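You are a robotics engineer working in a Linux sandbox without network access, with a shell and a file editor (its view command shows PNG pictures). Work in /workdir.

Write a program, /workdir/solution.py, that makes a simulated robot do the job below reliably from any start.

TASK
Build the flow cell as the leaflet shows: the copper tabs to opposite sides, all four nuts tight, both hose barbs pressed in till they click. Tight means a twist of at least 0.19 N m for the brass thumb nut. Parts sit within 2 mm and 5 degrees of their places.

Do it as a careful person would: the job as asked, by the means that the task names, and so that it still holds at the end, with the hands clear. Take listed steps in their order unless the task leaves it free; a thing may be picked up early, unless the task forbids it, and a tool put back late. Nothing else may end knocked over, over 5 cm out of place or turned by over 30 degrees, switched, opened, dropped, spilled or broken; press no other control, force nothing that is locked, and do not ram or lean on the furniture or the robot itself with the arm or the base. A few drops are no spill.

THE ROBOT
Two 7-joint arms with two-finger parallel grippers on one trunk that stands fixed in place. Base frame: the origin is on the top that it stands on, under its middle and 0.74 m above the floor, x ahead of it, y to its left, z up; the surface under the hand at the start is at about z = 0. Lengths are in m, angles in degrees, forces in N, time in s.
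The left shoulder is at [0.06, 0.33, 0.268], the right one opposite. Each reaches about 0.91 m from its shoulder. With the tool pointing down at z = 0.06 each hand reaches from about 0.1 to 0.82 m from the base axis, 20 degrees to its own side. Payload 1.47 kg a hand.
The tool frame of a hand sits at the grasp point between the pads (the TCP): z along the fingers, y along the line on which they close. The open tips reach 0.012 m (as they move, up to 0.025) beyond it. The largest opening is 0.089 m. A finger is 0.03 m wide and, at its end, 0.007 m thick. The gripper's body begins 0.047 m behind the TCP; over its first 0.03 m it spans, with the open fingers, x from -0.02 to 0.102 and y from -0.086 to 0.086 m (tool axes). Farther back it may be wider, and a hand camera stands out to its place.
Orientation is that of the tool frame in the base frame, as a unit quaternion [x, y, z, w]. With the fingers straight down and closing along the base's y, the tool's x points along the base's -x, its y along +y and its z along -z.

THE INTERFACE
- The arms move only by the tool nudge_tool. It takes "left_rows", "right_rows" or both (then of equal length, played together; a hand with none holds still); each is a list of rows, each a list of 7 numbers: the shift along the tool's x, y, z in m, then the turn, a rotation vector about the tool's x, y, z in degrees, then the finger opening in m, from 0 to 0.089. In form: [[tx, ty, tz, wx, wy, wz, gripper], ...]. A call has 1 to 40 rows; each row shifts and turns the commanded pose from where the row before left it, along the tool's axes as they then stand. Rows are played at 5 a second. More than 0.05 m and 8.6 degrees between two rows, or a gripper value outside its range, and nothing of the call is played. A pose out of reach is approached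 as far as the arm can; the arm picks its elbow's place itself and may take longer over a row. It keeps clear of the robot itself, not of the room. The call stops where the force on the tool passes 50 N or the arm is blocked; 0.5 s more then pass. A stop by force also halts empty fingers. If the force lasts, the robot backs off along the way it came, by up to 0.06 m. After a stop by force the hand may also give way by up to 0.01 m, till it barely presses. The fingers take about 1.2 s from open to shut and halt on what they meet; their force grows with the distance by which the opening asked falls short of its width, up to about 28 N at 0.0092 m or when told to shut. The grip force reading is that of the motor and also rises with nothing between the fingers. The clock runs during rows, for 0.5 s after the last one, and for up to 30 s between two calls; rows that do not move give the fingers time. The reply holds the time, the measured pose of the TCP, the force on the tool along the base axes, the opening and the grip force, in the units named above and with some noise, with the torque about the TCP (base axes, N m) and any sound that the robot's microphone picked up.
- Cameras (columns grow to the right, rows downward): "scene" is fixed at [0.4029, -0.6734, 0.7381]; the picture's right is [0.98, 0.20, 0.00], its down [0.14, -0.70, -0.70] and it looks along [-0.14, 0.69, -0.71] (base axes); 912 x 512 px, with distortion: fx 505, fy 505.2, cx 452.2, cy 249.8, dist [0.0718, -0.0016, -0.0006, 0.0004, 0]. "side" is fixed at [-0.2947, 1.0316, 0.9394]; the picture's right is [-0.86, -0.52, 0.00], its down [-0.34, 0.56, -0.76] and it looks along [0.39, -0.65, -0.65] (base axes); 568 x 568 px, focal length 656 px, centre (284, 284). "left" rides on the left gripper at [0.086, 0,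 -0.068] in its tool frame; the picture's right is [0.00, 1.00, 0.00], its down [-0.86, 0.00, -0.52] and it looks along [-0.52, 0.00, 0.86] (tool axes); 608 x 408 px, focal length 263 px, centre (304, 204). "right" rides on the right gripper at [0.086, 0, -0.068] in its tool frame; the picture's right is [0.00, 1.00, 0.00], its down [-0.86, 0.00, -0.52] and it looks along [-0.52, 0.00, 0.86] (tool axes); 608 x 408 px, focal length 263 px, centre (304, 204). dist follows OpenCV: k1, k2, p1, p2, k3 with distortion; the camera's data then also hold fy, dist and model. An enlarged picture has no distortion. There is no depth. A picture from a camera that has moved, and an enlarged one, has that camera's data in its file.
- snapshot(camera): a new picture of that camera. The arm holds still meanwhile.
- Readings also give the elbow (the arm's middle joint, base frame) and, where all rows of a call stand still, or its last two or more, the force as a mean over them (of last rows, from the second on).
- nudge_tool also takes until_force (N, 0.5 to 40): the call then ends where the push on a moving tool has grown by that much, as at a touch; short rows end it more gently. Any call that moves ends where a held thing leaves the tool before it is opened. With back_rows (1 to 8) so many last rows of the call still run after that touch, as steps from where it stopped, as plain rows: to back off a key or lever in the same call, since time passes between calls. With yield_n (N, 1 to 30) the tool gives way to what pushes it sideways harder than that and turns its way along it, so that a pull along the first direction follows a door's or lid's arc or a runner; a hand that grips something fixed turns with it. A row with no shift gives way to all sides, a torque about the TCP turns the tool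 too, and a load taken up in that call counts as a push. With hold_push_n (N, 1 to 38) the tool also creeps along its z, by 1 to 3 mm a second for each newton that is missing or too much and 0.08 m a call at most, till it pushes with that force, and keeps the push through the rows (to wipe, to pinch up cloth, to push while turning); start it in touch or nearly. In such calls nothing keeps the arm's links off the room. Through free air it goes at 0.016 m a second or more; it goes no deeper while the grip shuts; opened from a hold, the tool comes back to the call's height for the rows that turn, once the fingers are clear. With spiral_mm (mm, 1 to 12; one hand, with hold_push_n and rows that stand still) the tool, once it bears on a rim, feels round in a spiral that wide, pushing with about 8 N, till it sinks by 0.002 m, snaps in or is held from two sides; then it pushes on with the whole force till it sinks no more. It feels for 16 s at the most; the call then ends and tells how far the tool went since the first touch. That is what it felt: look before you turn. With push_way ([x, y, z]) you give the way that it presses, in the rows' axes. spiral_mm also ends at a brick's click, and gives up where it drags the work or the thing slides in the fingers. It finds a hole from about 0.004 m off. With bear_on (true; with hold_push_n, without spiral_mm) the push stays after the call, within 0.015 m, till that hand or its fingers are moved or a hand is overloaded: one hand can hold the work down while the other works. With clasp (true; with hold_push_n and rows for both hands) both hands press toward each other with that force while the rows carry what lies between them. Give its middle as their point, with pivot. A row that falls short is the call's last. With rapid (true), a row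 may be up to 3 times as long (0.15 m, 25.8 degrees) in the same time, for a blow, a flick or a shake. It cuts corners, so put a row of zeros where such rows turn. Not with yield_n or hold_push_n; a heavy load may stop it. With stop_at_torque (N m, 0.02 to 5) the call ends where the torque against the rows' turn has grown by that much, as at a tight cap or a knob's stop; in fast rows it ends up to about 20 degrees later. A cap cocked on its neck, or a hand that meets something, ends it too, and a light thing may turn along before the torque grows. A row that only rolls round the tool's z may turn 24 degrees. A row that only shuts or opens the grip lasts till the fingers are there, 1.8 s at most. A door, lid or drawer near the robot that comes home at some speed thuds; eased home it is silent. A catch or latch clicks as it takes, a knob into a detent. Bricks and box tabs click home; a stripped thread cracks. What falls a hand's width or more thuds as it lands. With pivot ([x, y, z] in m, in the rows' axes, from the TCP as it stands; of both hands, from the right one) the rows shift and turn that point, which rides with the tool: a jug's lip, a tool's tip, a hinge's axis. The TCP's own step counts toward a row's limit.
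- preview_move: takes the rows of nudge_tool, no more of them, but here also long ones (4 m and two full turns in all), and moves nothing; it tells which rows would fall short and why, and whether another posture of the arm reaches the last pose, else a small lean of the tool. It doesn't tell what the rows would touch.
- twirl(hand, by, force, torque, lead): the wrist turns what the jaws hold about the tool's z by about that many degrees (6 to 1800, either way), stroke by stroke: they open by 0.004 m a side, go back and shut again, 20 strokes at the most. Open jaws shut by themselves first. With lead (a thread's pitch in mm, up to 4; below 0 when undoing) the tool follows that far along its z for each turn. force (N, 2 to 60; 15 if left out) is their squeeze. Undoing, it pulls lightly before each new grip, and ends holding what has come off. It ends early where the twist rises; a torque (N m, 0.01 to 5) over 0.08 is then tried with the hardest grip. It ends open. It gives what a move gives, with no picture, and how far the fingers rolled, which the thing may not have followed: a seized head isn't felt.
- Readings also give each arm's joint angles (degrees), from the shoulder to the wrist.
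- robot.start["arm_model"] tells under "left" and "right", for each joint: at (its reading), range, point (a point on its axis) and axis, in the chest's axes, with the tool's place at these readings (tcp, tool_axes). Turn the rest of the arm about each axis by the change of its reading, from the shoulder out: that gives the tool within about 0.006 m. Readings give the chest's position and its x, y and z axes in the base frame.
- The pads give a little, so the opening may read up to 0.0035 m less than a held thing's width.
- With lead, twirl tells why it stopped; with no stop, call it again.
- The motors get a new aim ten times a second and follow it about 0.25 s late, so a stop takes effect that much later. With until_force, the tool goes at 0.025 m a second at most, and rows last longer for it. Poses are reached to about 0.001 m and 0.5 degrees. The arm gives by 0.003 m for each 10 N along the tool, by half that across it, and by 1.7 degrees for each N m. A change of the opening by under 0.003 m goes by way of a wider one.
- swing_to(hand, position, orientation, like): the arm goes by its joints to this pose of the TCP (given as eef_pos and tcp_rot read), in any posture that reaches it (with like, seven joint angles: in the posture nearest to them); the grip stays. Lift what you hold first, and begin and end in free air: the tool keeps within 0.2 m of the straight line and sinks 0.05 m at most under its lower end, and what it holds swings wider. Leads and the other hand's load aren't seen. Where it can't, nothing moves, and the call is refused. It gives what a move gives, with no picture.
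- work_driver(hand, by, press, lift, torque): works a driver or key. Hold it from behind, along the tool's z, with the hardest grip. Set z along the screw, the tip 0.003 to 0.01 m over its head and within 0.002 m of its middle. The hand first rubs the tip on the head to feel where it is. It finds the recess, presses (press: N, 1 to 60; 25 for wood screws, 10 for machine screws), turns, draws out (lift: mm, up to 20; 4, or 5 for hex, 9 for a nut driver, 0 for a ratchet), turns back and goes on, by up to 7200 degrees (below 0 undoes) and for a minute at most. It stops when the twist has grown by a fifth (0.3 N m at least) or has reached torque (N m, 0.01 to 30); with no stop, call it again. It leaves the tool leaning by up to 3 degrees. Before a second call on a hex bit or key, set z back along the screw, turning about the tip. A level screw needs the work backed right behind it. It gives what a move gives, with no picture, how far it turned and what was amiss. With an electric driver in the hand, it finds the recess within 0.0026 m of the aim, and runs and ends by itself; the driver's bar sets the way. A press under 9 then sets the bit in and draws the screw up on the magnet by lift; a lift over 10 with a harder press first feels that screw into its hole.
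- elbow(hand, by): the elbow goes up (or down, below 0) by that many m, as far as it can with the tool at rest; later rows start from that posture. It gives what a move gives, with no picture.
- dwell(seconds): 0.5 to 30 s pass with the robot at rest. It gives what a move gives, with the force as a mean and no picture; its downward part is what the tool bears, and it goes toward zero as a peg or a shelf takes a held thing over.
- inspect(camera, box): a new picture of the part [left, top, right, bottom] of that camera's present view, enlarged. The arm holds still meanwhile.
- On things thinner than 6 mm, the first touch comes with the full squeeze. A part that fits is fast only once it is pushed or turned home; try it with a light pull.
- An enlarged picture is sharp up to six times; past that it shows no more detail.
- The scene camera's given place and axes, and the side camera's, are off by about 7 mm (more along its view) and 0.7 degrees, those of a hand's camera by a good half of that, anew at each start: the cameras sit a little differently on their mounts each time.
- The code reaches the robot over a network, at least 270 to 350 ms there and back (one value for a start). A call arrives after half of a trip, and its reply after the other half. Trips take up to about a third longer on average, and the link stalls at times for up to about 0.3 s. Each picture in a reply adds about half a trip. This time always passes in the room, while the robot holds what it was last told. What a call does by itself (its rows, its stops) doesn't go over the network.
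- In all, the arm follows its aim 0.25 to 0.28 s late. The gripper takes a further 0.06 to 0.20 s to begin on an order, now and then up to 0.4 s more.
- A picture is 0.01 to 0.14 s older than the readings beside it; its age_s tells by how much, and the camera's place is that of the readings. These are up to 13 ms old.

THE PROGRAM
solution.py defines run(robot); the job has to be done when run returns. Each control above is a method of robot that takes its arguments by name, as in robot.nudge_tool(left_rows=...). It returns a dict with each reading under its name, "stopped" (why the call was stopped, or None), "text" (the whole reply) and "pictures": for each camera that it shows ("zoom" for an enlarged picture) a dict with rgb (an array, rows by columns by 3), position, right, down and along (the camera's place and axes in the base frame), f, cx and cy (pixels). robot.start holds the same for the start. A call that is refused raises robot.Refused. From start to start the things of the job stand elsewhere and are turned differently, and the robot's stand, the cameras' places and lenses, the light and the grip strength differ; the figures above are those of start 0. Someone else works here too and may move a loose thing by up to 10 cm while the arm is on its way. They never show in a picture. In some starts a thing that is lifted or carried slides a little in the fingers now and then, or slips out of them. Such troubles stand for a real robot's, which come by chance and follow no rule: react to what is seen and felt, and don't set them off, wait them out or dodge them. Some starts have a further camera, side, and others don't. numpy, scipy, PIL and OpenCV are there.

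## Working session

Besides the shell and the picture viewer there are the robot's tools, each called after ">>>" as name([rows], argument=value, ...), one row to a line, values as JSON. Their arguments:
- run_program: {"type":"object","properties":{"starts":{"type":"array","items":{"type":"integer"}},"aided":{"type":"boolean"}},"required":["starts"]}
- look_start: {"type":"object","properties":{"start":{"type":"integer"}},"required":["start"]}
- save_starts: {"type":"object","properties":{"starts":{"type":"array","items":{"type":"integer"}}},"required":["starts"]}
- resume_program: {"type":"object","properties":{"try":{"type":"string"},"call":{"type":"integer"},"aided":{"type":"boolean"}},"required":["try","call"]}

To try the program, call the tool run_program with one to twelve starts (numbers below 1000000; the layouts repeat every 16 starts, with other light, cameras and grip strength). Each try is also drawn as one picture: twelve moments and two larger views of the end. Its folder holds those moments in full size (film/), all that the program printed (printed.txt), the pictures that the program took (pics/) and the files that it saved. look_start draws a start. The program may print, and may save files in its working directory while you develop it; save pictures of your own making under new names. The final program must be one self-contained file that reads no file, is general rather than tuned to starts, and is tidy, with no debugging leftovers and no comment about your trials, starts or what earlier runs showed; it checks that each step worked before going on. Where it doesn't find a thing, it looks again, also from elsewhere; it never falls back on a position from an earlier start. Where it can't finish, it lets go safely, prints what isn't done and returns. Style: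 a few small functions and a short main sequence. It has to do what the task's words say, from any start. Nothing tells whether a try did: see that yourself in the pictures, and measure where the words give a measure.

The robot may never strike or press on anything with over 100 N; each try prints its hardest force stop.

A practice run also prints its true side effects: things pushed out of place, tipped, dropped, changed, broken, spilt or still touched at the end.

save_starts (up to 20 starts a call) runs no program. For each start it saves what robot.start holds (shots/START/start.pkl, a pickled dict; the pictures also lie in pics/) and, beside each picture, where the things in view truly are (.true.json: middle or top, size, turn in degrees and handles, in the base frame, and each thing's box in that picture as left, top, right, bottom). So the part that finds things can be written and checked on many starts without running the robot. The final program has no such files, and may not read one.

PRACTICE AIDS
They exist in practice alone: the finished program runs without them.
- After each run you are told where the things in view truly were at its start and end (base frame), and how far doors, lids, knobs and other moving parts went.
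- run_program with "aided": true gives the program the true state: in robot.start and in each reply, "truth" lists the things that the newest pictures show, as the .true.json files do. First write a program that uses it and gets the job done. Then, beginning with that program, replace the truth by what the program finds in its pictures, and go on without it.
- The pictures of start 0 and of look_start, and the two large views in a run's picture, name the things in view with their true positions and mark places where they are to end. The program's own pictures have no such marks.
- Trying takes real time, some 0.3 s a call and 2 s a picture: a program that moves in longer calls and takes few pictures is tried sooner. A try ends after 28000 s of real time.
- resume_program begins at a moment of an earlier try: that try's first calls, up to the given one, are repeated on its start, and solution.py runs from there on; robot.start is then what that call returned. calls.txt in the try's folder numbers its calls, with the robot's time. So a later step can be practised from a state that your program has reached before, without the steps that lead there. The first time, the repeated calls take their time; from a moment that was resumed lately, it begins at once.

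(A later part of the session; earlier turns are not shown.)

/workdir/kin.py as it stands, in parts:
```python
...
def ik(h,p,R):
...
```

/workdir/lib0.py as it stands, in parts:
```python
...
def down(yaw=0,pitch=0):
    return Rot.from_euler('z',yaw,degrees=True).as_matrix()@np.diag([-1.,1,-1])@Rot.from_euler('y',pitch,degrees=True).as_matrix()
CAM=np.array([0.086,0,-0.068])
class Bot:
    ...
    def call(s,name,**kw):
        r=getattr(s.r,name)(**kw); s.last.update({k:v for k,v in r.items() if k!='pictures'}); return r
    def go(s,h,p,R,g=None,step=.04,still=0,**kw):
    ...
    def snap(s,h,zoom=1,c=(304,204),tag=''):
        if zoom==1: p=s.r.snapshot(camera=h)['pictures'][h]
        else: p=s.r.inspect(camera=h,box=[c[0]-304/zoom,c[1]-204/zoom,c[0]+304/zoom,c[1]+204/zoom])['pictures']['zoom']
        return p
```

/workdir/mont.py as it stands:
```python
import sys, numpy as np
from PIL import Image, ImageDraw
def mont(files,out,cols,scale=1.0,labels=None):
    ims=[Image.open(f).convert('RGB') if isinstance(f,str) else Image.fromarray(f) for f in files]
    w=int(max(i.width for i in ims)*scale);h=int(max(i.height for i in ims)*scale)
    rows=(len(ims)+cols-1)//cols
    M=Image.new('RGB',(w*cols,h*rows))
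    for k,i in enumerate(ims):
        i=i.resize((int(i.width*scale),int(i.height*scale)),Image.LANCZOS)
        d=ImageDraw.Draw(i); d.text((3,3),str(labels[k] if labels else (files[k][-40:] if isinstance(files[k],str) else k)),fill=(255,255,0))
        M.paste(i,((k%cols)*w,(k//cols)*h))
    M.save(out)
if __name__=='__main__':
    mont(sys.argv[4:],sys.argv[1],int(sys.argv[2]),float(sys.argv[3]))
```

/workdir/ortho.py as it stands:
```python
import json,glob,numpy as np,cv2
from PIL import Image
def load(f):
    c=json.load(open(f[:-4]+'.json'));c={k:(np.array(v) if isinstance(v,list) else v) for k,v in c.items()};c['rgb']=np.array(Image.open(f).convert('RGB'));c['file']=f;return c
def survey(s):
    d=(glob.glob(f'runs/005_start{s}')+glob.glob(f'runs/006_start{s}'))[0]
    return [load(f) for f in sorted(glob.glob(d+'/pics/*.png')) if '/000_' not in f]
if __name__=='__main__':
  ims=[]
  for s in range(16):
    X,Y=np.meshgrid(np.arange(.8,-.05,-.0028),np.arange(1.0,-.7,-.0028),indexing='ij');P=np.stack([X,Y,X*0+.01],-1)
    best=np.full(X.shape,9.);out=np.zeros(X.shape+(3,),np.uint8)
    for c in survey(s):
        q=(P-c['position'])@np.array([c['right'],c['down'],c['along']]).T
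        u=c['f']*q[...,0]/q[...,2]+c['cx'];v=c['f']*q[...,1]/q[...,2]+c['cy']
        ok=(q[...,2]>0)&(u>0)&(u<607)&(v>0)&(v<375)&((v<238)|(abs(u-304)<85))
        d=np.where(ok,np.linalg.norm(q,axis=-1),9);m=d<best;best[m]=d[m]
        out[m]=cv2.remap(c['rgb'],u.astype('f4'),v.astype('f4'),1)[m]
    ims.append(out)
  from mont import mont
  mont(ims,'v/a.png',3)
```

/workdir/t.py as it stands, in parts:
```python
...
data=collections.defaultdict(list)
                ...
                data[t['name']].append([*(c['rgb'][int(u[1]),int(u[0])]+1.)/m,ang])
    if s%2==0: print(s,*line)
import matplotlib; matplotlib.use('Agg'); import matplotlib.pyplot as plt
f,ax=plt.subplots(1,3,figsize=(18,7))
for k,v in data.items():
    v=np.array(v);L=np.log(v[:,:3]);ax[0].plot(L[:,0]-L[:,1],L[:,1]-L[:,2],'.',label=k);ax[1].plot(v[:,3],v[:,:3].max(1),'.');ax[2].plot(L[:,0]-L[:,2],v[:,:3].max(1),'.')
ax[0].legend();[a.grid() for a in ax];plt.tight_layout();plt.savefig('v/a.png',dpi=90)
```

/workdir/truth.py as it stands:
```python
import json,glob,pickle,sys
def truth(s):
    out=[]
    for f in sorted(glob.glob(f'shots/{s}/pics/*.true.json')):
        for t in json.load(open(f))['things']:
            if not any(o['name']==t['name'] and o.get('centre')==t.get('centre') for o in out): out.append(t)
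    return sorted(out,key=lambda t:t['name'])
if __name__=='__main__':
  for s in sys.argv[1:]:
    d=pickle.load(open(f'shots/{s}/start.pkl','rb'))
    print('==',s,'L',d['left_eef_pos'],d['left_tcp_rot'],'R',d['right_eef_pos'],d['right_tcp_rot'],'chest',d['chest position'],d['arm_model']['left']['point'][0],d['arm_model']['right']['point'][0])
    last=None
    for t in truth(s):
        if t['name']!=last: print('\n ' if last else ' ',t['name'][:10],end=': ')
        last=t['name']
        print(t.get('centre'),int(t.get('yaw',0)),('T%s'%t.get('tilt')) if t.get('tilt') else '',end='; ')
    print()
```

```bash
cd /workdir; python3 - <<'E'
s=open('t.py').read()
s=s[:s.index('import matplotlib')].replace("    if s%2==0: print(s,*line)\n","")
s+='''
for k,v in data.items():
    v=np.array(v);L=np.log(v[:,:3])
    for lo,hi in((0,20),(20,90)):
        m=(v[:,3]>lo)&(v[:,3]<hi);pc=lambda x:np.percentile(x[m],[3,15,50,85,97])
        print(k[:9].ljust(9),lo,'%3d'%m.sum(),'rg',pc(L[:,0]-L[:,1]),'gb',pc(L[:,1]-L[:,2]),'max',pc(v[:,:3].max(1)))
'''
open('t.py','w').write(s)
E
python3 t.py
```

```text
brass thu 0  48 rg [-0.03 -0.02  0.04  0.17  0.28] gb [0.03 0.07 0.41 0.77 1.04] max [0.67 1.29 1.59 1.77 1.88]
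brass thu 20  72 rg [-0.    0.06  0.24  0.31  0.35] gb [0.02 0.29 0.97 1.15 1.96] max [0.73 0.92 1.13 1.49 1.64]
end plate 0   6 rg [-0.69 -0.68 -0.67 -0.63 -0.61] gb [-0.5  -0.5  -0.48 -0.45 -0.43] max [1.36 1.39 1.51 1.76 1.81]
end plate 20  30 rg [-0.76 -0.71 -0.67 -0.6  -0.17] gb [-0.56 -0.56 -0.53 -0.49 -0.24] max [0.68 0.8  0.98 1.24 1.47]
gasket    0  22 rg [0.01 0.15 0.82 0.85 0.88] gb [-0.02  0.04  0.19  0.21  0.22] max [0.56 0.85 1.25 1.33 1.42]
gasket    20  46 rg [0.01 0.57 0.87 0.92 0.99] gb [-0.03  0.07  0.22  0.26  0.34] max [0.47 0.92 1.22 1.35 1.41]
graphite  0  20 rg [-0.02 -0.    0.01  0.03  0.04] gb [-0.03 -0.02 -0.01  0.    0.01] max [0.39 0.53 0.63 0.71 0.74]
graphite  20  42 rg [-0.01  0.01  0.02  0.04  0.05] gb [-0.04 -0.03 -0.01  0.01  0.03] max [0.3  0.37 0.45 0.57 0.6 ]
spring wa 0  56 rg [-0.05 -0.04 -0.02 -0.01  0.01] gb [-0.11 -0.09 -0.07 -0.02  0.  ] max [0.54 0.64 0.91 1.11 1.36]
spring wa 20 102 rg [-0.07 -0.03 -0.01  0.    0.03] gb [-0.11 -0.07 -0.04  0.    0.04] max [0.18 0.35 0.63 1.02 1.12]
current c 0  30 rg [-0.    0.    0.16  0.42  0.46] gb [0.06 0.12 0.31 0.48 0.53] max [1.21 1.51 1.67 1.94 2.17]
current c 20  32 rg [0.   0.34 0.48 0.55 0.58] gb [0.02 0.38 0.53 0.61 0.67] max [0.57 0.89 1.25 1.63 1.71]
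insulator 0   4 rg [-0.05 -0.04 -0.01  0.01  0.01] gb [0.03 0.03 0.04 0.08 0.1 ] max [1.5  1.52 1.57 1.73 1.8 ]
insulator 20  36 rg [-0.    0.01  0.03  0.03  0.04] gb [0.02 0.02 0.04 0.05 0.07] max [1.38 1.42 1.52 1.58 1.65]
membrane  0   7 rg [0.13 0.15 0.18 0.2  0.2 ] gb [0.64 0.67 0.79 0.89 0.89] max [1.43 1.48 1.52 1.6  1.65]
membrane  20  24 rg [0.1  0.19 0.2  0.21 0.22] gb [0.51 0.81 0.96 1.06 1.13] max [1.15 1.39 1.47 1.51 1.6 ]
```

```bash
cd /workdir; cat lib0.py kin.py > solution.py; cat >> solution.py <<'E'
def sw(b,h,p,R):
    q=ik(h,np.array(p),R)
    if not len(q): return False
    q=q[np.argmin(abs(q[:,2])+abs(q[:,4])+.5*abs(q[:,0]))]
    try:
        r=b.call('swing_to',hand=h,position=list(map(float,p)),orientation=list(map(float,Rot.from_matrix(R).as_quat())),like=list(map(float,q)));return True
    except b.r.Refused as e: return False
def look(b,h,T,yaw,pitch,dist,zoom,tag):
    R=down(yaw,pitch); c=np.array(T)-R@np.array([-.5168,0,.8561])*dist
    if sw(b,h,c-R@CAM,R): b.snap(h,zoom); f.write(tag+'\n');f.flush()
def run(robot):
    global f
    b=Bot(robot);f=open('tags.txt','w')
    sw(b,'right',[.16,-.62,.35],down(110))
    for yaw,pitch in((170,0),(100,0),(-100,0),(-135,20),(135,-10)): look(b,'left',[.309,.0795,.04],yaw,pitch,.27,2.3,'base')
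    for tag,T,z,ys in (('coll',[.458,.421,.016],3,(180,90,-120)),('graph',[.34,.547,.01],3.5,(180,90,-100)),('gask',[.438,.251,.016],3.5,(180,80)),('memb',[.179,.512,.016],3.5,(-170,-90)),('insul',[.198,.429,.016],3.5,(-170,-100)),
        ('nut',[.354,.204,.007],6,(180,90,-90)),('washer',[.467,.172,.004],6,(180,90,-90)),('barb',[.3995,.0254,.018],6,(180,90,-90))):
        for yaw in ys: look(b,'left',T,yaw,0 if yaw!=ys[-1] else -12,.26,z,tag)
    sw(b,'left',[.2,.62,.35],down(-110))
    for yaw,pitch in((-130,0),(-60,0),(150,-10),(-130,25)): look(b,'right',[.309,.0795,.04],yaw,pitch,.27,2.3,'base')
    for yaw,pitch in((-130,0),(-60,0),(150,-10),(-130,25)): look(b,'right',[.155,-.167,.015],yaw,pitch,.28,2.6,'end')
    b.go('right',[.36,-.2,.25],down(180),.05,still=3)
    sw(b,'left',[.36,.1,.26],down(90,-45));b.snap('left')
    b.go('right',[.36,-.2,.25],down(90),.05,still=3);b.snap('left')
    b.go('right',[.36,-.2,.25],down(90),.0,still=6);b.snap('left');b.snap('right')
    b.go('right',[.36,-.2,.25],down(90),.02,still=6);b.snap('right')
E
```

```text
(no output)
```

>>> run_program(starts=[0])

```text
start 0: the program ran to its end; ended at 132 s after 79 calls; force stops 0; side effects: none; picture: runs/007_start0/film.png
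truly, at the start (base frame, m): current collector middle [0.458, 0.421, 0.016], turned -2.0 degrees; graphite plate middle [0.34, 0.547, 0.006], turned 158.0 degrees; gasket middle [0.438, 0.251, 0.015], turned -2.0 degrees; membrane frame middle [0.179, 0.512, 0.016], turned 13.0 degrees; gasket middle [0.237, 0.264, 0.015], turned 13.0 degrees; graphite plate middle [0.595, 0.442, 0.006], turned -164.0 degrees; current collector middle [0.456, 0.336, 0.016], turned -2.0 degrees; insulator plate middle [0.198, 0.429, 0.017], turned 13.0 degrees; end plate middle [0.155, -0.167, 0.013], turned 130.0 degrees; spring washer middle [0.467, 0.172, 0.004], turned -32.0 degrees; spring washer middle [0.488, 0.011, 0.004], turned -104.0 degrees; spring washer middle [0.493, -0.073, 0.004], turned -111.0 degrees; spring washer middle [0.25, -0.038, 0.004], turned -32.0 degrees; brass thumb nut middle [0.413, 0.136, 0.007], turned 14.0 degrees; brass thumb nut middle [0.354, 0.204, 0.007], turned -172.0 degrees; brass thumb nut middle [0.423, 0.084, 0.007], turned 14.0 degrees
truly, at the end (base frame, m): current collector middle [0.458, 0.421, 0.016], turned -2.0 degrees; graphite plate middle [0.34, 0.547, 0.006], turned 158.0 degrees; gasket middle [0.438, 0.251, 0.015], turned -2.0 degrees; membrane frame middle [0.179, 0.512, 0.016], turned 13.0 degrees; gasket middle [0.237, 0.264, 0.015], turned 13.0 degrees; graphite plate middle [0.595, 0.442, 0.006], turned -164.0 degrees; current collector middle [0.456, 0.336, 0.016], turned -2.0 degrees; insulator plate middle [0.198, 0.429, 0.017], turned 13.0 degrees; end plate middle [0.155, -0.167, 0.013], turned 130.0 degrees; spring washer middle [0.467, 0.172, 0.004], turned -32.0 degrees; spring washer middle [0.488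, 0.011, 0.004], turned -104.0 degrees; spring washer middle [0.493, -0.073, 0.004], turned -111.0 degrees; spring washer middle [0.25, -0.038, 0.004], turned -32.0 degrees; brass thumb nut middle [0.413, 0.136, 0.007], turned 14.0 degrees; brass thumb nut middle [0.354, 0.204, 0.007], turned -172.0 degrees; brass thumb nut middle [0.423, 0.084, 0.007], turned 14.0 degrees
go right [ 0.36 -0.2   0.25] err mm [ 1.3 -0.4 -1.1] deg [-0.11  0.23  0.11] F [0.4, -0.1, -0.4] w 0.0504 0.0 J [30.4, -28.7, -6.0, 140.3, -3.1, 68.6, 26.1] {'time': 118.7}
go right [ 0.36 -0.2   0.25] err mm [-0.2  1.6  1.3] deg [ 0.24 -0.08  0.16] F [0.3, 1.1, -0.9] w 0.0504 0.1 J [12.8, -29.6, 9.2, 140.3, 5.0, 68.9, 108.9] {'time': 126.0}
go right [ 0.36 -0.2   0.25] err mm [-0.8  0.2 -0.2] deg [-0.16 -0.16 -0.32] F [-0.1, -0.6, 0.7] w 0.0 22.9 J [12.6, -29.7, 9.5, 140.6, 4.7, 68.7, 109.4] {'time': 128.7}
go right [ 0.36 -0.2   0.25] err mm [-0.2 -0.3 -0.1] deg [0.   0.16 0.16] F [0.5, -0.1, -0.2] w 0.0199 0.1 J [12.7, -29.4, 9.1, 140.4, 4.8, 68.9, 108.7] {'time': 131.8}
```

```bash
cd /workdir; cat runs/007_start0/tags.txt | tr '\n' ' '; python3 - <<'E'
import glob
from mont import mont
f=[x for x in sorted(glob.glob('runs/007_start0/pics/*.png')) if '/000_' not in x];print(len(f))
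mont(f[5:26:1][0:1]+[f[i] for i in (8,10,11,13,15,19,22,25,31)]+f[-5:],'v/a.png',3)
E
```

```text
base base base base base coll coll coll graph graph graph gask gask memb memb insul insul nut nut nut washer washer washer barb barb barb base base base base end end end 38
```

View /workdir/v/a.png

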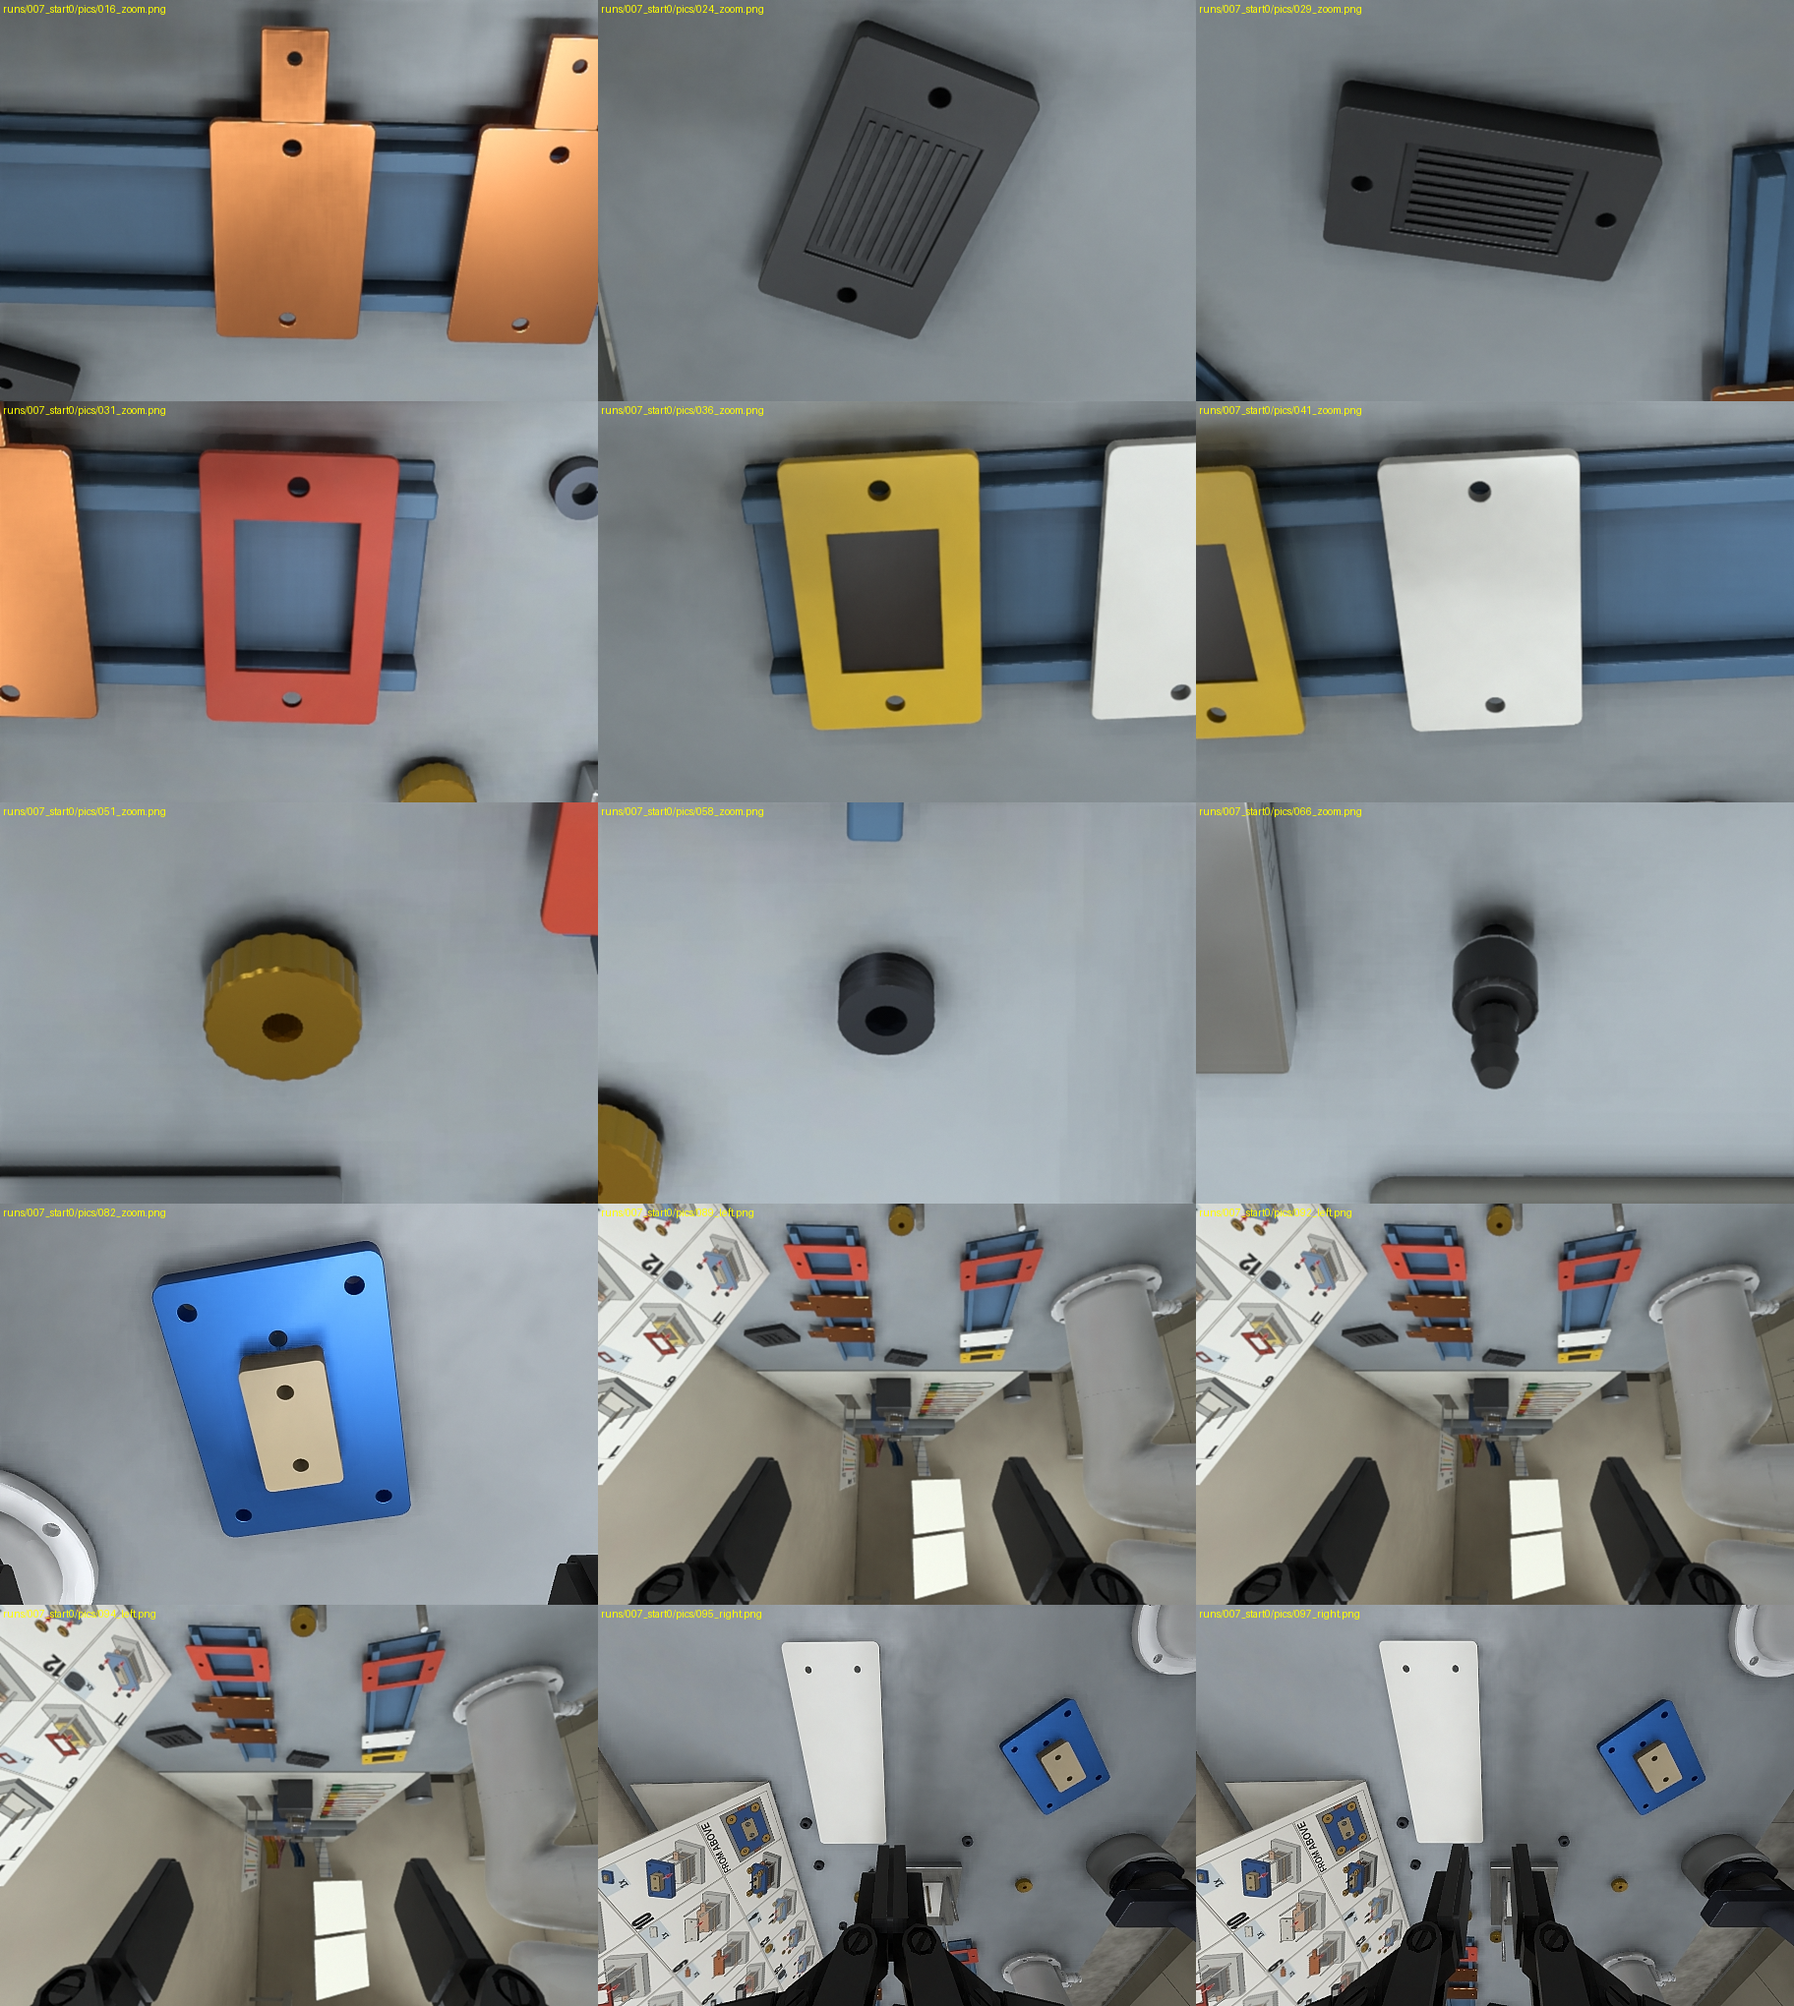

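```bash
mkdir -p /workdir/src; cd /workdir; cat > src/a_geometry.py <<'E'
"""Builds the flow cell of the leaflet: nine plates, four washers, four nuts, two hose barbs.

Both hand cameras are calibrated on the cell's base. Every part is found by colour, measured by
fitting its outline to close pictures, measured again in the hand, put in by touch and checked.
"""
from functools import lru_cache

import cv2
import numpy as np
from scipy.spatial.transform import Rotation


class Trouble(Exception):
    """A step did not work out."""


# ---------------------------------------------------------------- shapes and poses

X, Y, Z = np.eye(3)


def mm(*rows):
    """Rounded prisms: x, y, half length, half width, corner radius, bottom, top."""
    return np.array(rows, float).reshape(-1, 7) / 1000


def disc(radius, bottom, top, x=0, y=0):
    return x, y, radius, radius, radius, bottom, top


def sheet(thickness):
    return 0, 0, 44, 26, 3, 0, thickness


def pin_holes(thickness):
    return [disc(3.1, 0, thickness, x) for x in (-35, 35)]


CORNERS = [(52.5, 33), (-52.5, -33), (52.5, -33), (-52.5, 33)]
PORTS = [(16, 0), (-16, 0)]
SOLIDS = {
    'base': mm((0, 0, 75, 55, 0, 0, 15), (0, 0, 44, 26, 0, 15, 18),
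               *[disc(2.5, 18, 67.5, x) for x in (-35, 35)], *[disc(3, 15, 92.5, *c) for c in CORNERS]),
    'collector': mm(sheet(3), (59, 0, 15, 10, 0, 0, 3)),
    'graphite': mm(sheet(12)),
    'gasket': mm(sheet(2.5)),
    'membrane': mm(sheet(4)),
    'insulator': mm(sheet(5)),
    'end plate': mm((0, 0, 65, 45, 5, 0, 12), (0, 0, 28, 16, 3, 12, 26)),
    'washer': mm(disc(8, 0, 8)),
    'nut': mm(disc(13, 0, 13)),
    'barb': mm(disc(6.5, 10, 23), disc(2.5, 0, 10), disc(3, 23, 37)),
}
HOLES = {
    'collector': mm(*pin_holes(3), disc(2.3, 0, 3, 64)),
    'graphite': mm(*pin_holes(12)),
    'gasket': mm(*pin_holes(2.5), (0, 0, 24, 17, 0, 0, 2.5)),
    'membrane': mm(*pin_holes(4), (0, 0, 22, 15, 0, 3.5, 4)),
    'insulator': mm(*pin_holes(5)),
    'end plate': mm(*[disc(3.6, 0, 12, *c) for c in CORNERS], *[disc(3, 12, 26, *c) for c in PORTS]),
    'washer': mm(disc(3.4, 0, 8)),
    'nut': mm(disc(3.2, 0, 13)),
}
ROUND = ('washer', 'nut', 'barb')


def unit(v):
    return v / np.maximum(np.linalg.norm(v, axis=-1, keepdims=True), 1e-12)


def rot(axis, degrees):
    """Rotation matrices about the x, y or z axis."""
    angle = np.radians(np.asarray(degrees, float))
    i = 'xyz'.index(axis)
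    j, k = (i + 1) % 3, (i + 2) % 3
    R = np.zeros(angle.shape + (3, 3))
    R[..., i, i] = 1
    R[..., j, j] = R[..., k, k] = np.cos(angle)
    R[..., k, j], R[..., j, k] = np.sin(angle), -np.sin(angle)
    return R


def turned(vector):
    return Rotation.from_rotvec(vector).as_matrix()


def turn_of(R):
    return Rotation.from_matrix(R).as_rotvec()


class Pose:
    """A frame: its origin p and its axes, the columns of R."""

    def __init__(self, p=(0, 0, 0), R=np.eye(3)):
        self.p, self.R = np.array(p, float), np.array(R, float)

    def __matmul__(self, other):
        return Pose(self.out(other.p), self.R @ other.R)

    def __add__(self, shift):
        return Pose(self.p + shift, self.R)

    def inverse(self):
        return Pose(-self.p @ self.R, self.R.T)

    def out(self, points):
        return np.asarray(points) @ self.R.T + self.p

    def into(self, points):
        return (points - self.p) @ self.R

    def nudged(self, twist):
        return Pose(self.p + twist[:3], turned(twist[3:]) @ self.R)

    @property
    def yaw(self):
        return np.degrees(np.arctan2(self.R[1, 0], self.R[0, 0]))

    @property
    def tilt(self):
        return np.degrees(np.arccos(min(1, abs(self.R[2, 2]))))


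def apart(a, b):
    """The level distance of two poses."""
    return np.linalg.norm((a.p - b.p)[:2])


def distance(prisms, points):
    """The signed distance from points to the nearest of some prisms."""
    x, y, a, b, r, bottom, top = prisms.T
    u, v = np.abs(points[..., :1] - x) - a + r, np.abs(points[..., 1:2] - y) - b + r
    side = np.hypot(np.maximum(u, 0), np.maximum(v, 0)) + np.minimum(np.maximum(u, v), 0) - r
    rise = np.maximum(bottom - points[..., 2:], points[..., 2:] - top)
    return (np.hypot(np.maximum(side, 0), np.maximum(rise, 0)) + np.minimum(np.maximum(side, rise), 0)).min(-1)


@lru_cache(None)
def rim(prism):
    """Points round a prism's outline with their outward normals."""
    x, y, a, b, r = prism[:5]
    points, normals = [], []
    for k, (sx, sy) in enumerate(((1, 1), (-1, 1), (-1, -1), (1, -1))):
        corner = np.array([x + sx * (a - r), y + sy * (b - r), 0])
        for angle in 90 * (k + np.linspace(0, 1, 2 * int(3 + r * 300) + 1)[1::2]) if r else ():
            normals.append(rot('z', angle) @ X)
            points.append(corner + r * normals[-1])
        normal, length = rot('z', 90 * k + 90) @ X, 2 * ((a, b)[k % 2] - r)
        for s in np.linspace(0, length, 2 * int(length / .0025) + 1)[1::2]:
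            normals.append(normal)
            points.append(corner + r * normal + s * np.cross(Z, normal))
    return np.array(points), np.array(normals)
E
cat > src/b_vision.py <<'E'


# ---------------------------------------------------------------- pictures

class Lens:
    """What is known of a hand's camera: how it really sits, and the bench top's colour in it."""

    def __init__(self):
        self.error, self.bench = Pose(), np.full(3, 150.)


class View:
    """A picture of a hand's camera, with the finger frames that may hide things in it."""

    def __init__(self, picture, lens, fingers=()):
        axes = Rotation.from_matrix(np.c_[picture['right'], picture['down'], picture['along']]).as_matrix()
        self.told, self.lens, self.fingers = Pose(picture['position'], axes), lens, fingers
        self.f, self.centre = picture['f'], np.array([picture['cx'], picture['cy']]) - .5
        self.rgb = picture['rgb']

    @property
    def camera(self):
        return self.told @ self.lens.error

    def project(self, points):
        q = self.camera.into(points)
        return self.f * q[..., :2] / np.maximum(q[..., 2:], 1e-3) + self.centre

    def inside(self, uv, margin=2):
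        return np.all((uv > margin) & (uv < np.array(self.rgb.shape[1::-1]) - 1 - margin), -1)

    def shades(self):
        return cv2.GaussianBlur(np.log(self.rgb.astype(np.float32) + 25), (0, 0), .7)


def sample(image, uv):
    uv = uv.astype(np.float32)
    return cv2.remap(image, uv[..., 0], uv[..., 1], cv2.INTER_LINEAR, borderMode=cv2.BORDER_REPLICATE)


def contour(kind, eye):
    """The edges of a shape as seen from eye: points, tangents, outward normals, and if they are skyline."""
    edges = []
    for prism in SOLIDS[kind]:
        points, normals = rim(tuple(prism))
        tangents, faces = np.cross(Z, normals), np.sum((eye - points) * normals, 1) > 0
        edges += [(points + prism[6] * Z, tangents, normals, ~faces),
                  (points[faces] + prism[5] * Z, tangents[faces], normals[faces], faces[faces])]
        heights = np.linspace(prism[5], prism[6], 2 * int((prism[6] - prism[5]) / .002) + 1)[1::2, None] * Z
        for i in np.flatnonzero(faces != np.roll(faces, 1)) if prism[4] == prism[2] else ():
            normal, ones = unit(normals[i] + normals[i - 1]), np.ones((len(heights), 1))
            edges.append((prism[:2] @ [X, Y] + prism[4] * normal + heights, ones * Z, ones * normal, ones[:, 0] > 0))
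    for prism in HOLES.get(kind, ()):
        points, normals = rim(tuple(prism))
        edges.append((points + prism[6] * Z, np.cross(Z, normals), -normals, np.zeros(len(points), bool)))
    return [np.concatenate(column) for column in zip(*edges)]


def hidden(points, eye, prisms):
    """Which points lie behind some prisms."""
    steps = np.r_[.001, .002:.02:.002, .02:.11:.004][:, None]
    return distance(prisms, points[:, None] + unit(eye - points)[:, None] * steps).min(1) < -.0002


def visible_edges(kind, pose, view, covers=()):
    """The edges of a thing that a view shows, in the thing's frame."""
    eye = view.camera.p
    edges = contour(kind, pose.into(eye))
    world = pose.out(edges[0])
    seen = view.inside(view.project(world)) & ~hidden(edges[0], pose.into(eye), SOLIDS[kind])
    for frame, prisms in (*view.fingers, *covers):
        seen &= ~hidden(frame.into(world), frame.into(eye), prisms)
    return [column[seen] for column in edges]


def edge_offsets(view, image, pose, edges, reach):
    """How far (m) the picture's edges lie from the given ones, their strength, and how a shift shows."""
    points = pose.out(edges[0])
    uv, q = view.project(points), view.camera.into(points)
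    across = unit(view.project(pose.out(edges[0] + 1e-4 * edges[1])) - uv)[:, ::-1] * [1, -1]
    across *= np.sign(np.sum((view.project(pose.out(edges[0] + 1e-4 * edges[2])) - uv) * across, 1))[:, None]
    pixel = q[:, 2] / view.f
    span = max(reach / np.median(pixel), 1.5)
    steps = np.arange(-np.ceil(span) - 2, np.ceil(span) + 3)
    profile = sample(image, uv[:, None] + across[:, None] * steps[:, None])
    slope = profile[:, :-2] - profile[:, 2:]
    slope = np.linalg.norm(slope, axis=2) if image.ndim == 3 else np.maximum(slope, 0)
    before, middle, after = slope[:, :-2], slope[:, 1:-1], slope[:, 2:]
    peaks = np.sqrt(middle) * (middle > before) * (middle >= after) * np.exp(-.7 * (steps[2:-2] / span) ** 2)
    best = np.arange(len(uv)), peaks.argmax(1)
    fine = .5 * (after - before)[best] / np.maximum((2 * middle - before - after)[best], 1e-6)
    strength = np.where(peaks[best] > 0, middle[best], 0)
    pull = np.c_[across, -np.sum(across * q[:, :2], 1) / q[:, 2]]
    return (steps[2:-2][best[1]] + np.clip(fine, -1, 1)) * pixel, strength, pull, pixel


FREE = np.array([.05, .05, .05, .5, .5, .5])
FLAT = np.array([.05, .05, 1e-5, 1e-5, 1e-5, .5])
FINE = (.002, .0015, .001, .001, .0006, .0006, .0005)


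def fit(kind, pose, views, give=FREE, reaches=FINE, images=None, covers=(), lens=None):
    """Fits a shape's edges to views; gives its pose and the share of edges that were met.

    give tells how far each of the six freedoms may stray. With images, the skyline is fitted to
    these likeness maps instead. With lens, the error of that camera's mount is fitted too.
    """
    start, share = pose, 0
    shown = images or [view.shades() for view in views]
    edges = [visible_edges(kind, pose, view, covers) for view in views]
    edges = [[column[e[3]] for column in e] if images else e for e in edges]
    prior = 1 / np.r_[give, np.repeat((.01, .03) if lens else (1e-6, 1e-6), 3)] ** 2
    for reach in reaches:
        rows = []
        for view, image, edge in zip(views, shown, edges):
            if len(edge[0]):
                offset, strength, pull, pixel = edge_offsets(view, image, pose, edge, reach)
                points, camera = pose.out(edge[0]), view.camera
                push = pull @ camera.R.T
                rows.append(np.c_[offset, strength, pixel, push, np.cross(points - pose.p, push),
                                  -pull, -np.cross(camera.into(points), pull)])
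        if not rows:
            return pose, 0
        offset, strength, pixel, jacobian = np.split(np.concatenate(rows), [1, 2, 3], 1)
        offset, strength, pixel = offset[:, 0], strength[:, 0], pixel[:, 0]
        drift = np.r_[pose.p - start.p, turn_of(pose.R @ start.R.T), np.zeros(6)]
        step = np.zeros(12)
        for scale in (reach, reach / 2, reach / 4, reach / 4):
            scale = np.maximum(scale, .5 * pixel)
            weight = np.minimum(strength / .15, 1) / (1 + ((offset - jacobian @ step) / scale) ** 2) ** 2 / (3 * scale) ** 2
            weighted = jacobian.T * weight
            step = np.linalg.solve(weighted @ jacobian + np.diag(prior), weighted @ offset - prior * drift)
        pose = pose.nudged(step[:6])
        if lens:
            lens.error = lens.error @ Pose(step[6:9], turned(step[9:]))
        share = np.mean((np.abs(offset) < np.maximum(.0004, pixel)) & (strength > .06))
    return pose, share
E
cat > dev.py <<'E'
import glob,json,os
for _f in sorted(glob.glob('/workdir/src/[a-d]_*.py')): exec(compile(open(_f).read(),_f,'exec'))
from ortho import load
from mont import mont
np.set_printoptions(precision=2,suppress=True,linewidth=200)
def draw(view,things,covers=(),scale=1,crop=None):
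    im=cv2.resize(view.rgb,None,fx=scale,fy=scale,interpolation=cv2.INTER_CUBIC)
    for kind,pose in things:
        e=visible_edges(kind,pose,view,covers)
        for u,v in (view.project(pose.out(e[0]))+.5)*scale: im[int(v),int(u)]=(0,255,0)
    if crop: h,w=im.shape[:2]; im=im[h//2-crop:h//2+crop,w//2-crop:w//2+crop]
    return im
def show(p): return '%s yaw %.2f tilt %.2f'%(p.p*1000,p.yaw,p.tilt)
E
cat > t.py <<'E'
exec(open('dev.py').read())
f=[x for x in sorted(glob.glob('runs/007_start0/pics/*.png')) if '/000_' not in x];tags=open('runs/007_start0/tags.txt').read().split()
L={'l':Lens(),'r':Lens()}
V={}
for i,(x,t) in enumerate(zip(f,tags)): V.setdefault(t+('R' if i>25 else ''),[]).append(View(load(x),L['r' if i>25 else 'l']))
def dims(kind,pose,views,free,lens=None,give=FREE):
    # coordinate descent on listed groups of entries
    for it in range(3):
        pose,sh=fit(kind,pose,views,give,(.001,.0006,.0005),lens=lens)
        for name,(tab,idx) in free.items():
            T=tab[kind];best=[];base=T.copy();ds=np.arange(-10,11)*1e-4
            for d in ds:
                T[:]=base
                for (i,j) in idx: T[i,j]=base[i,j]+d*(np.sign(base[i,j]) if j<2 else 1)
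                s=0
                for v in views:
                    e=v.e if False else contour(kind,pose.into(v.camera.p));ok=v.inside(v.project(pose.out(e[0])));e=[c[ok] for c in e]
                    o,st,_,px=edge_offsets(v,v.sh,pose,e,.0006);s+=np.mean(np.minimum(st/.15,1)*np.exp(-(o/.00025)**2))
                best.append(s)
            d=ds[np.argmax(np.convolve(best,[1,2,1],'same'))];T[:]=base
            for (i,j) in idx: T[i,j]=base[i,j]+d*(np.sign(base[i,j]) if j<2 else 1)
    print(kind,show(pose),round(sh,2),{n:round(abs(t[kind][ix[0]])*1000,1) for n,(t,ix) in free.items()});return pose
for vs in V.values():
    for v in vs: v.sh=v.shades()
ims=[]
for k,h in(('base','l'),('baseR','r')):
    pose=Pose([.309,.0795,0],rot('z',90))
    for r in((.008,.006,.005,.004,.003),FINE,FINE): pose,sh=fit('base',pose,V[k],FLAT,r,lens=L[h])
    print(show(pose),sh,L[h].error.p*1e3,np.degrees(turn_of(L[h].error.R)))
    S=SOLIDS;rr=lambda rows:[(i,j) for i in rows for j in(2,3,4)]
    pose=dims('base',pose,V[k],dict(a=(S,[(0,2)]),b=(S,[(0,3)]),top=(S,[(0,6),(1,5)]),pa=(S,[(1,2)]),pb=(S,[(1,3)]),ptop=(S,[(1,6)]),px=(S,[(2,0),(3,0)]),pr=(S,rr((2,3))),pt=(S,[(2,6),(3,6)]),sx=(S,[(i,0) for i in range(4,8)]),sy=(S,[(i,1) for i in range(4,8)]),sr=(S,rr(range(4,8))),st=(S,[(i,6) for i in range(4,8)])),L[h],FLAT)
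    print(L[h].error.p*1e3,np.degrees(turn_of(L[h].error.R)))
    ims.append(draw(V[k][0],[('base',pose)]))
H=HOLES
for t,kind,p,yaw in(('coll','collector',[.443,.4215,.014],-2),('graph','graphite',[.34,.547,0],158),('gask','gasket',[.438,.251,.014],-2),('memb','membrane',[.179,.512,.014],13),('insul','insulator',[.198,.429,.014],13),('endR','end plate',[.155,-.167,0],130),('nut','nut',[.354,.204,0],0),('washer','washer',[.467,.172,0],0),('barb','barb',[.3995,.0254,0],0)):
    pose,sh=fit(kind,Pose(p,rot('z',yaw)),V[t])
    nh=len(H.get(kind,()))
    if kind=='barb': fr=dict(r=(S,rr([0])),z0=(S,[(0,5),(1,6)]),z1=(S,[(0,6),(2,5)]),r1=(S,rr([1])),r2=(S,rr([2])),z2=(S,[(2,6)]))
    elif kind in ROUND: fr=dict(r=(S,rr([0])),z0=(S,[(0,5)]),hr=(H,rr([0])))
    else:
        fr=dict(a=(S,[(0,2)]),b=(S,[(0,3)]),z0=(S,[(0,5)]),hr=(H,rr([0,1])),hx=(H,[(0,0),(1,0)]))
        if kind in('gasket','membrane'): fr.update(wa=(H,[(2,2)]),wb=(H,[(2,3)]))
        if kind=='collector': fr.update(tx=(S,[(1,0)]),tb=(S,[(1,3)]),thx=(H,[(2,0)]),thr=(H,rr([2])))
        if kind=='end plate': fr.update(hr=(H,rr(range(4))),hx=(H,[(i,0) for i in range(4)]),hy=(H,[(i,1) for i in range(4)]),px=(H,[(4,0),(5,0)]),pr=(H,rr((4,5))),ba=(S,[(1,2)]),bb=(S,[(1,3)]),bt=(S,[(1,6),]))
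    pose=dims(kind,pose,V[t],fr,give=FLAT if kind=='barb' else FREE);ims.append(draw(V[t][-1],[(kind,pose)]))
mont(ims,'v/a.png',4,.75)
E
time python3 t.py
```

```text
[309.4   79.58  -0.  ] yaw 89.35 tilt 0.00 0.7424551849330611 [ 5.1  -0.07  1.9 ] [-0.2  -0.7   0.51]
base [309.33  79.7   -0.  ] yaw 90.12 tilt 0.00 0.88 {'a': np.float64(74.5), 'b': np.float64(54.3), 'top': np.float64(14.4), 'pa': np.float64(44.3), 'pb': np.float64(26.1), 'ptop': np.float64(17.7), 'px': np.float64(35.3), 'pr': np.float64(2.3), 'pt': np.float64(67.6), 'sx': np.float64(52.4), 'sy': np.float64(33.3), 'sr': np.float64(2.9), 'st': np.float64(93.1)}
[ 2.52 -0.7   1.97] [-0.32 -0.15 -0.04]
[309.59  79.94   0.  ] yaw 89.61 tilt 0.00 0.792257360959651 [ 3.43 -1.34 -5.92] [ 0.68 -0.24  0.58]
base [309.5   79.96   0.01] yaw 89.83 tilt 0.00 0.83 {'a': np.float64(75.3), 'b': np.float64(54.2), 'top': np.float64(14.7), 'pa': np.float64(44.1), 'pb': np.float64(26.0), 'ptop': np.float64(18.6), 'px': np.float64(35.4), 'pr': np.float64(2.4), 'pt': np.float64(68.9), 'sx': np.float64(52.4), 'sy': np.float64(33.3), 'sr': np.float64(3.0), 'st': np.float64(94.8)}
[ 3.07 -1.38 -6.06] [ 0.65 -0.18  0.36]
collector [442.69 420.49  12.83] yaw -1.80 tilt 0.21 0.95 {'a': np.float64(44.2), 'b': np.float64(26.1), 'z0': np.float64(0.3), 'hr': np.float64(2.9), 'hx': np.float64(35.2), 'tx': np.float64(59.1), 'tb': np.float64(9.9), 'thx': np.float64(65.3), 'thr': np.float64(2.1)}
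graphite [339.2  546.49  -0.75] yaw 158.02 tilt 0.12 0.97 {'a': np.float64(44.1), 'b': np.float64(26.0), 'z0': np.float64(0.2), 'hr': np.float64(2.9), 'hx': np.float64(35.3)}
gasket [437.3  250.74  13.22] yaw -1.78 tilt 0.08 1.0 {'a': np.float64(44.2), 'b': np.float64(26.2), 'z0': np.float64(0.3), 'hr': np.float64(2.9), 'hx': np.float64(35.3), 'wa': np.float64(25.2), 'wb': np.float64(17.1)}
membrane [178.18 511.66  13.28] yaw 13.25 tilt 0.19 1.0 {'a': np.float64(44.2), 'b': np.float64(26.2), 'z0': np.float64(0.4), 'hr': np.float64(2.9), 'hx': np.float64(35.2), 'wa': np.float64(23.1), 'wb': np.float64(15.1)}
insulator [197.31 429.06  13.3 ] yaw 13.23 tilt 0.21 0.96 {'a': np.float64(44.2), 'b': np.float64(26.2), 'z0': np.float64(0.4), 'hr': np.float64(2.8), 'hx': np.float64(35.2)}
end plate [ 155.04 -167.35   -0.15] yaw 129.44 tilt 0.13 0.74 {'a': np.float64(65.0), 'b': np.float64(45.0), 'z0': np.float64(0.3), 'hr': np.float64(3.7), 'hx': np.float64(52.3), 'hy': np.float64(33.2), 'px': np.float64(16.9), 'pr': np.float64(2.3), 'ba': np.float64(26.6), 'bb': np.float64(16.7), 'bt': np.float64(25.7)}
nut [353.78 203.67  -0.65] yaw -0.53 tilt 2.27 0.9 {'r': np.float64(12.7), 'z0': np.float64(1.6), 'hr': np.float64(3.3)}
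washer [466.26 171.36  -0.82] yaw -4.82 tilt 0.29 0.96 {'r': np.float64(8.0), 'z0': np.float64(0.0), 'hr': np.float64(3.4)}
barb [399.82  24.65  -2.87] yaw -2.77 tilt 1.31 0.68 {'r': np.float64(6.8), 'z0': np.float64(10.9), 'z1': np.float64(23.2), 'r1': np.float64(1.2), 'r2': np.float64(3.4), 'z2': np.float64(36.2)}
real	0m24.809s
user	0m24.400s
sys	0m0.432s
```

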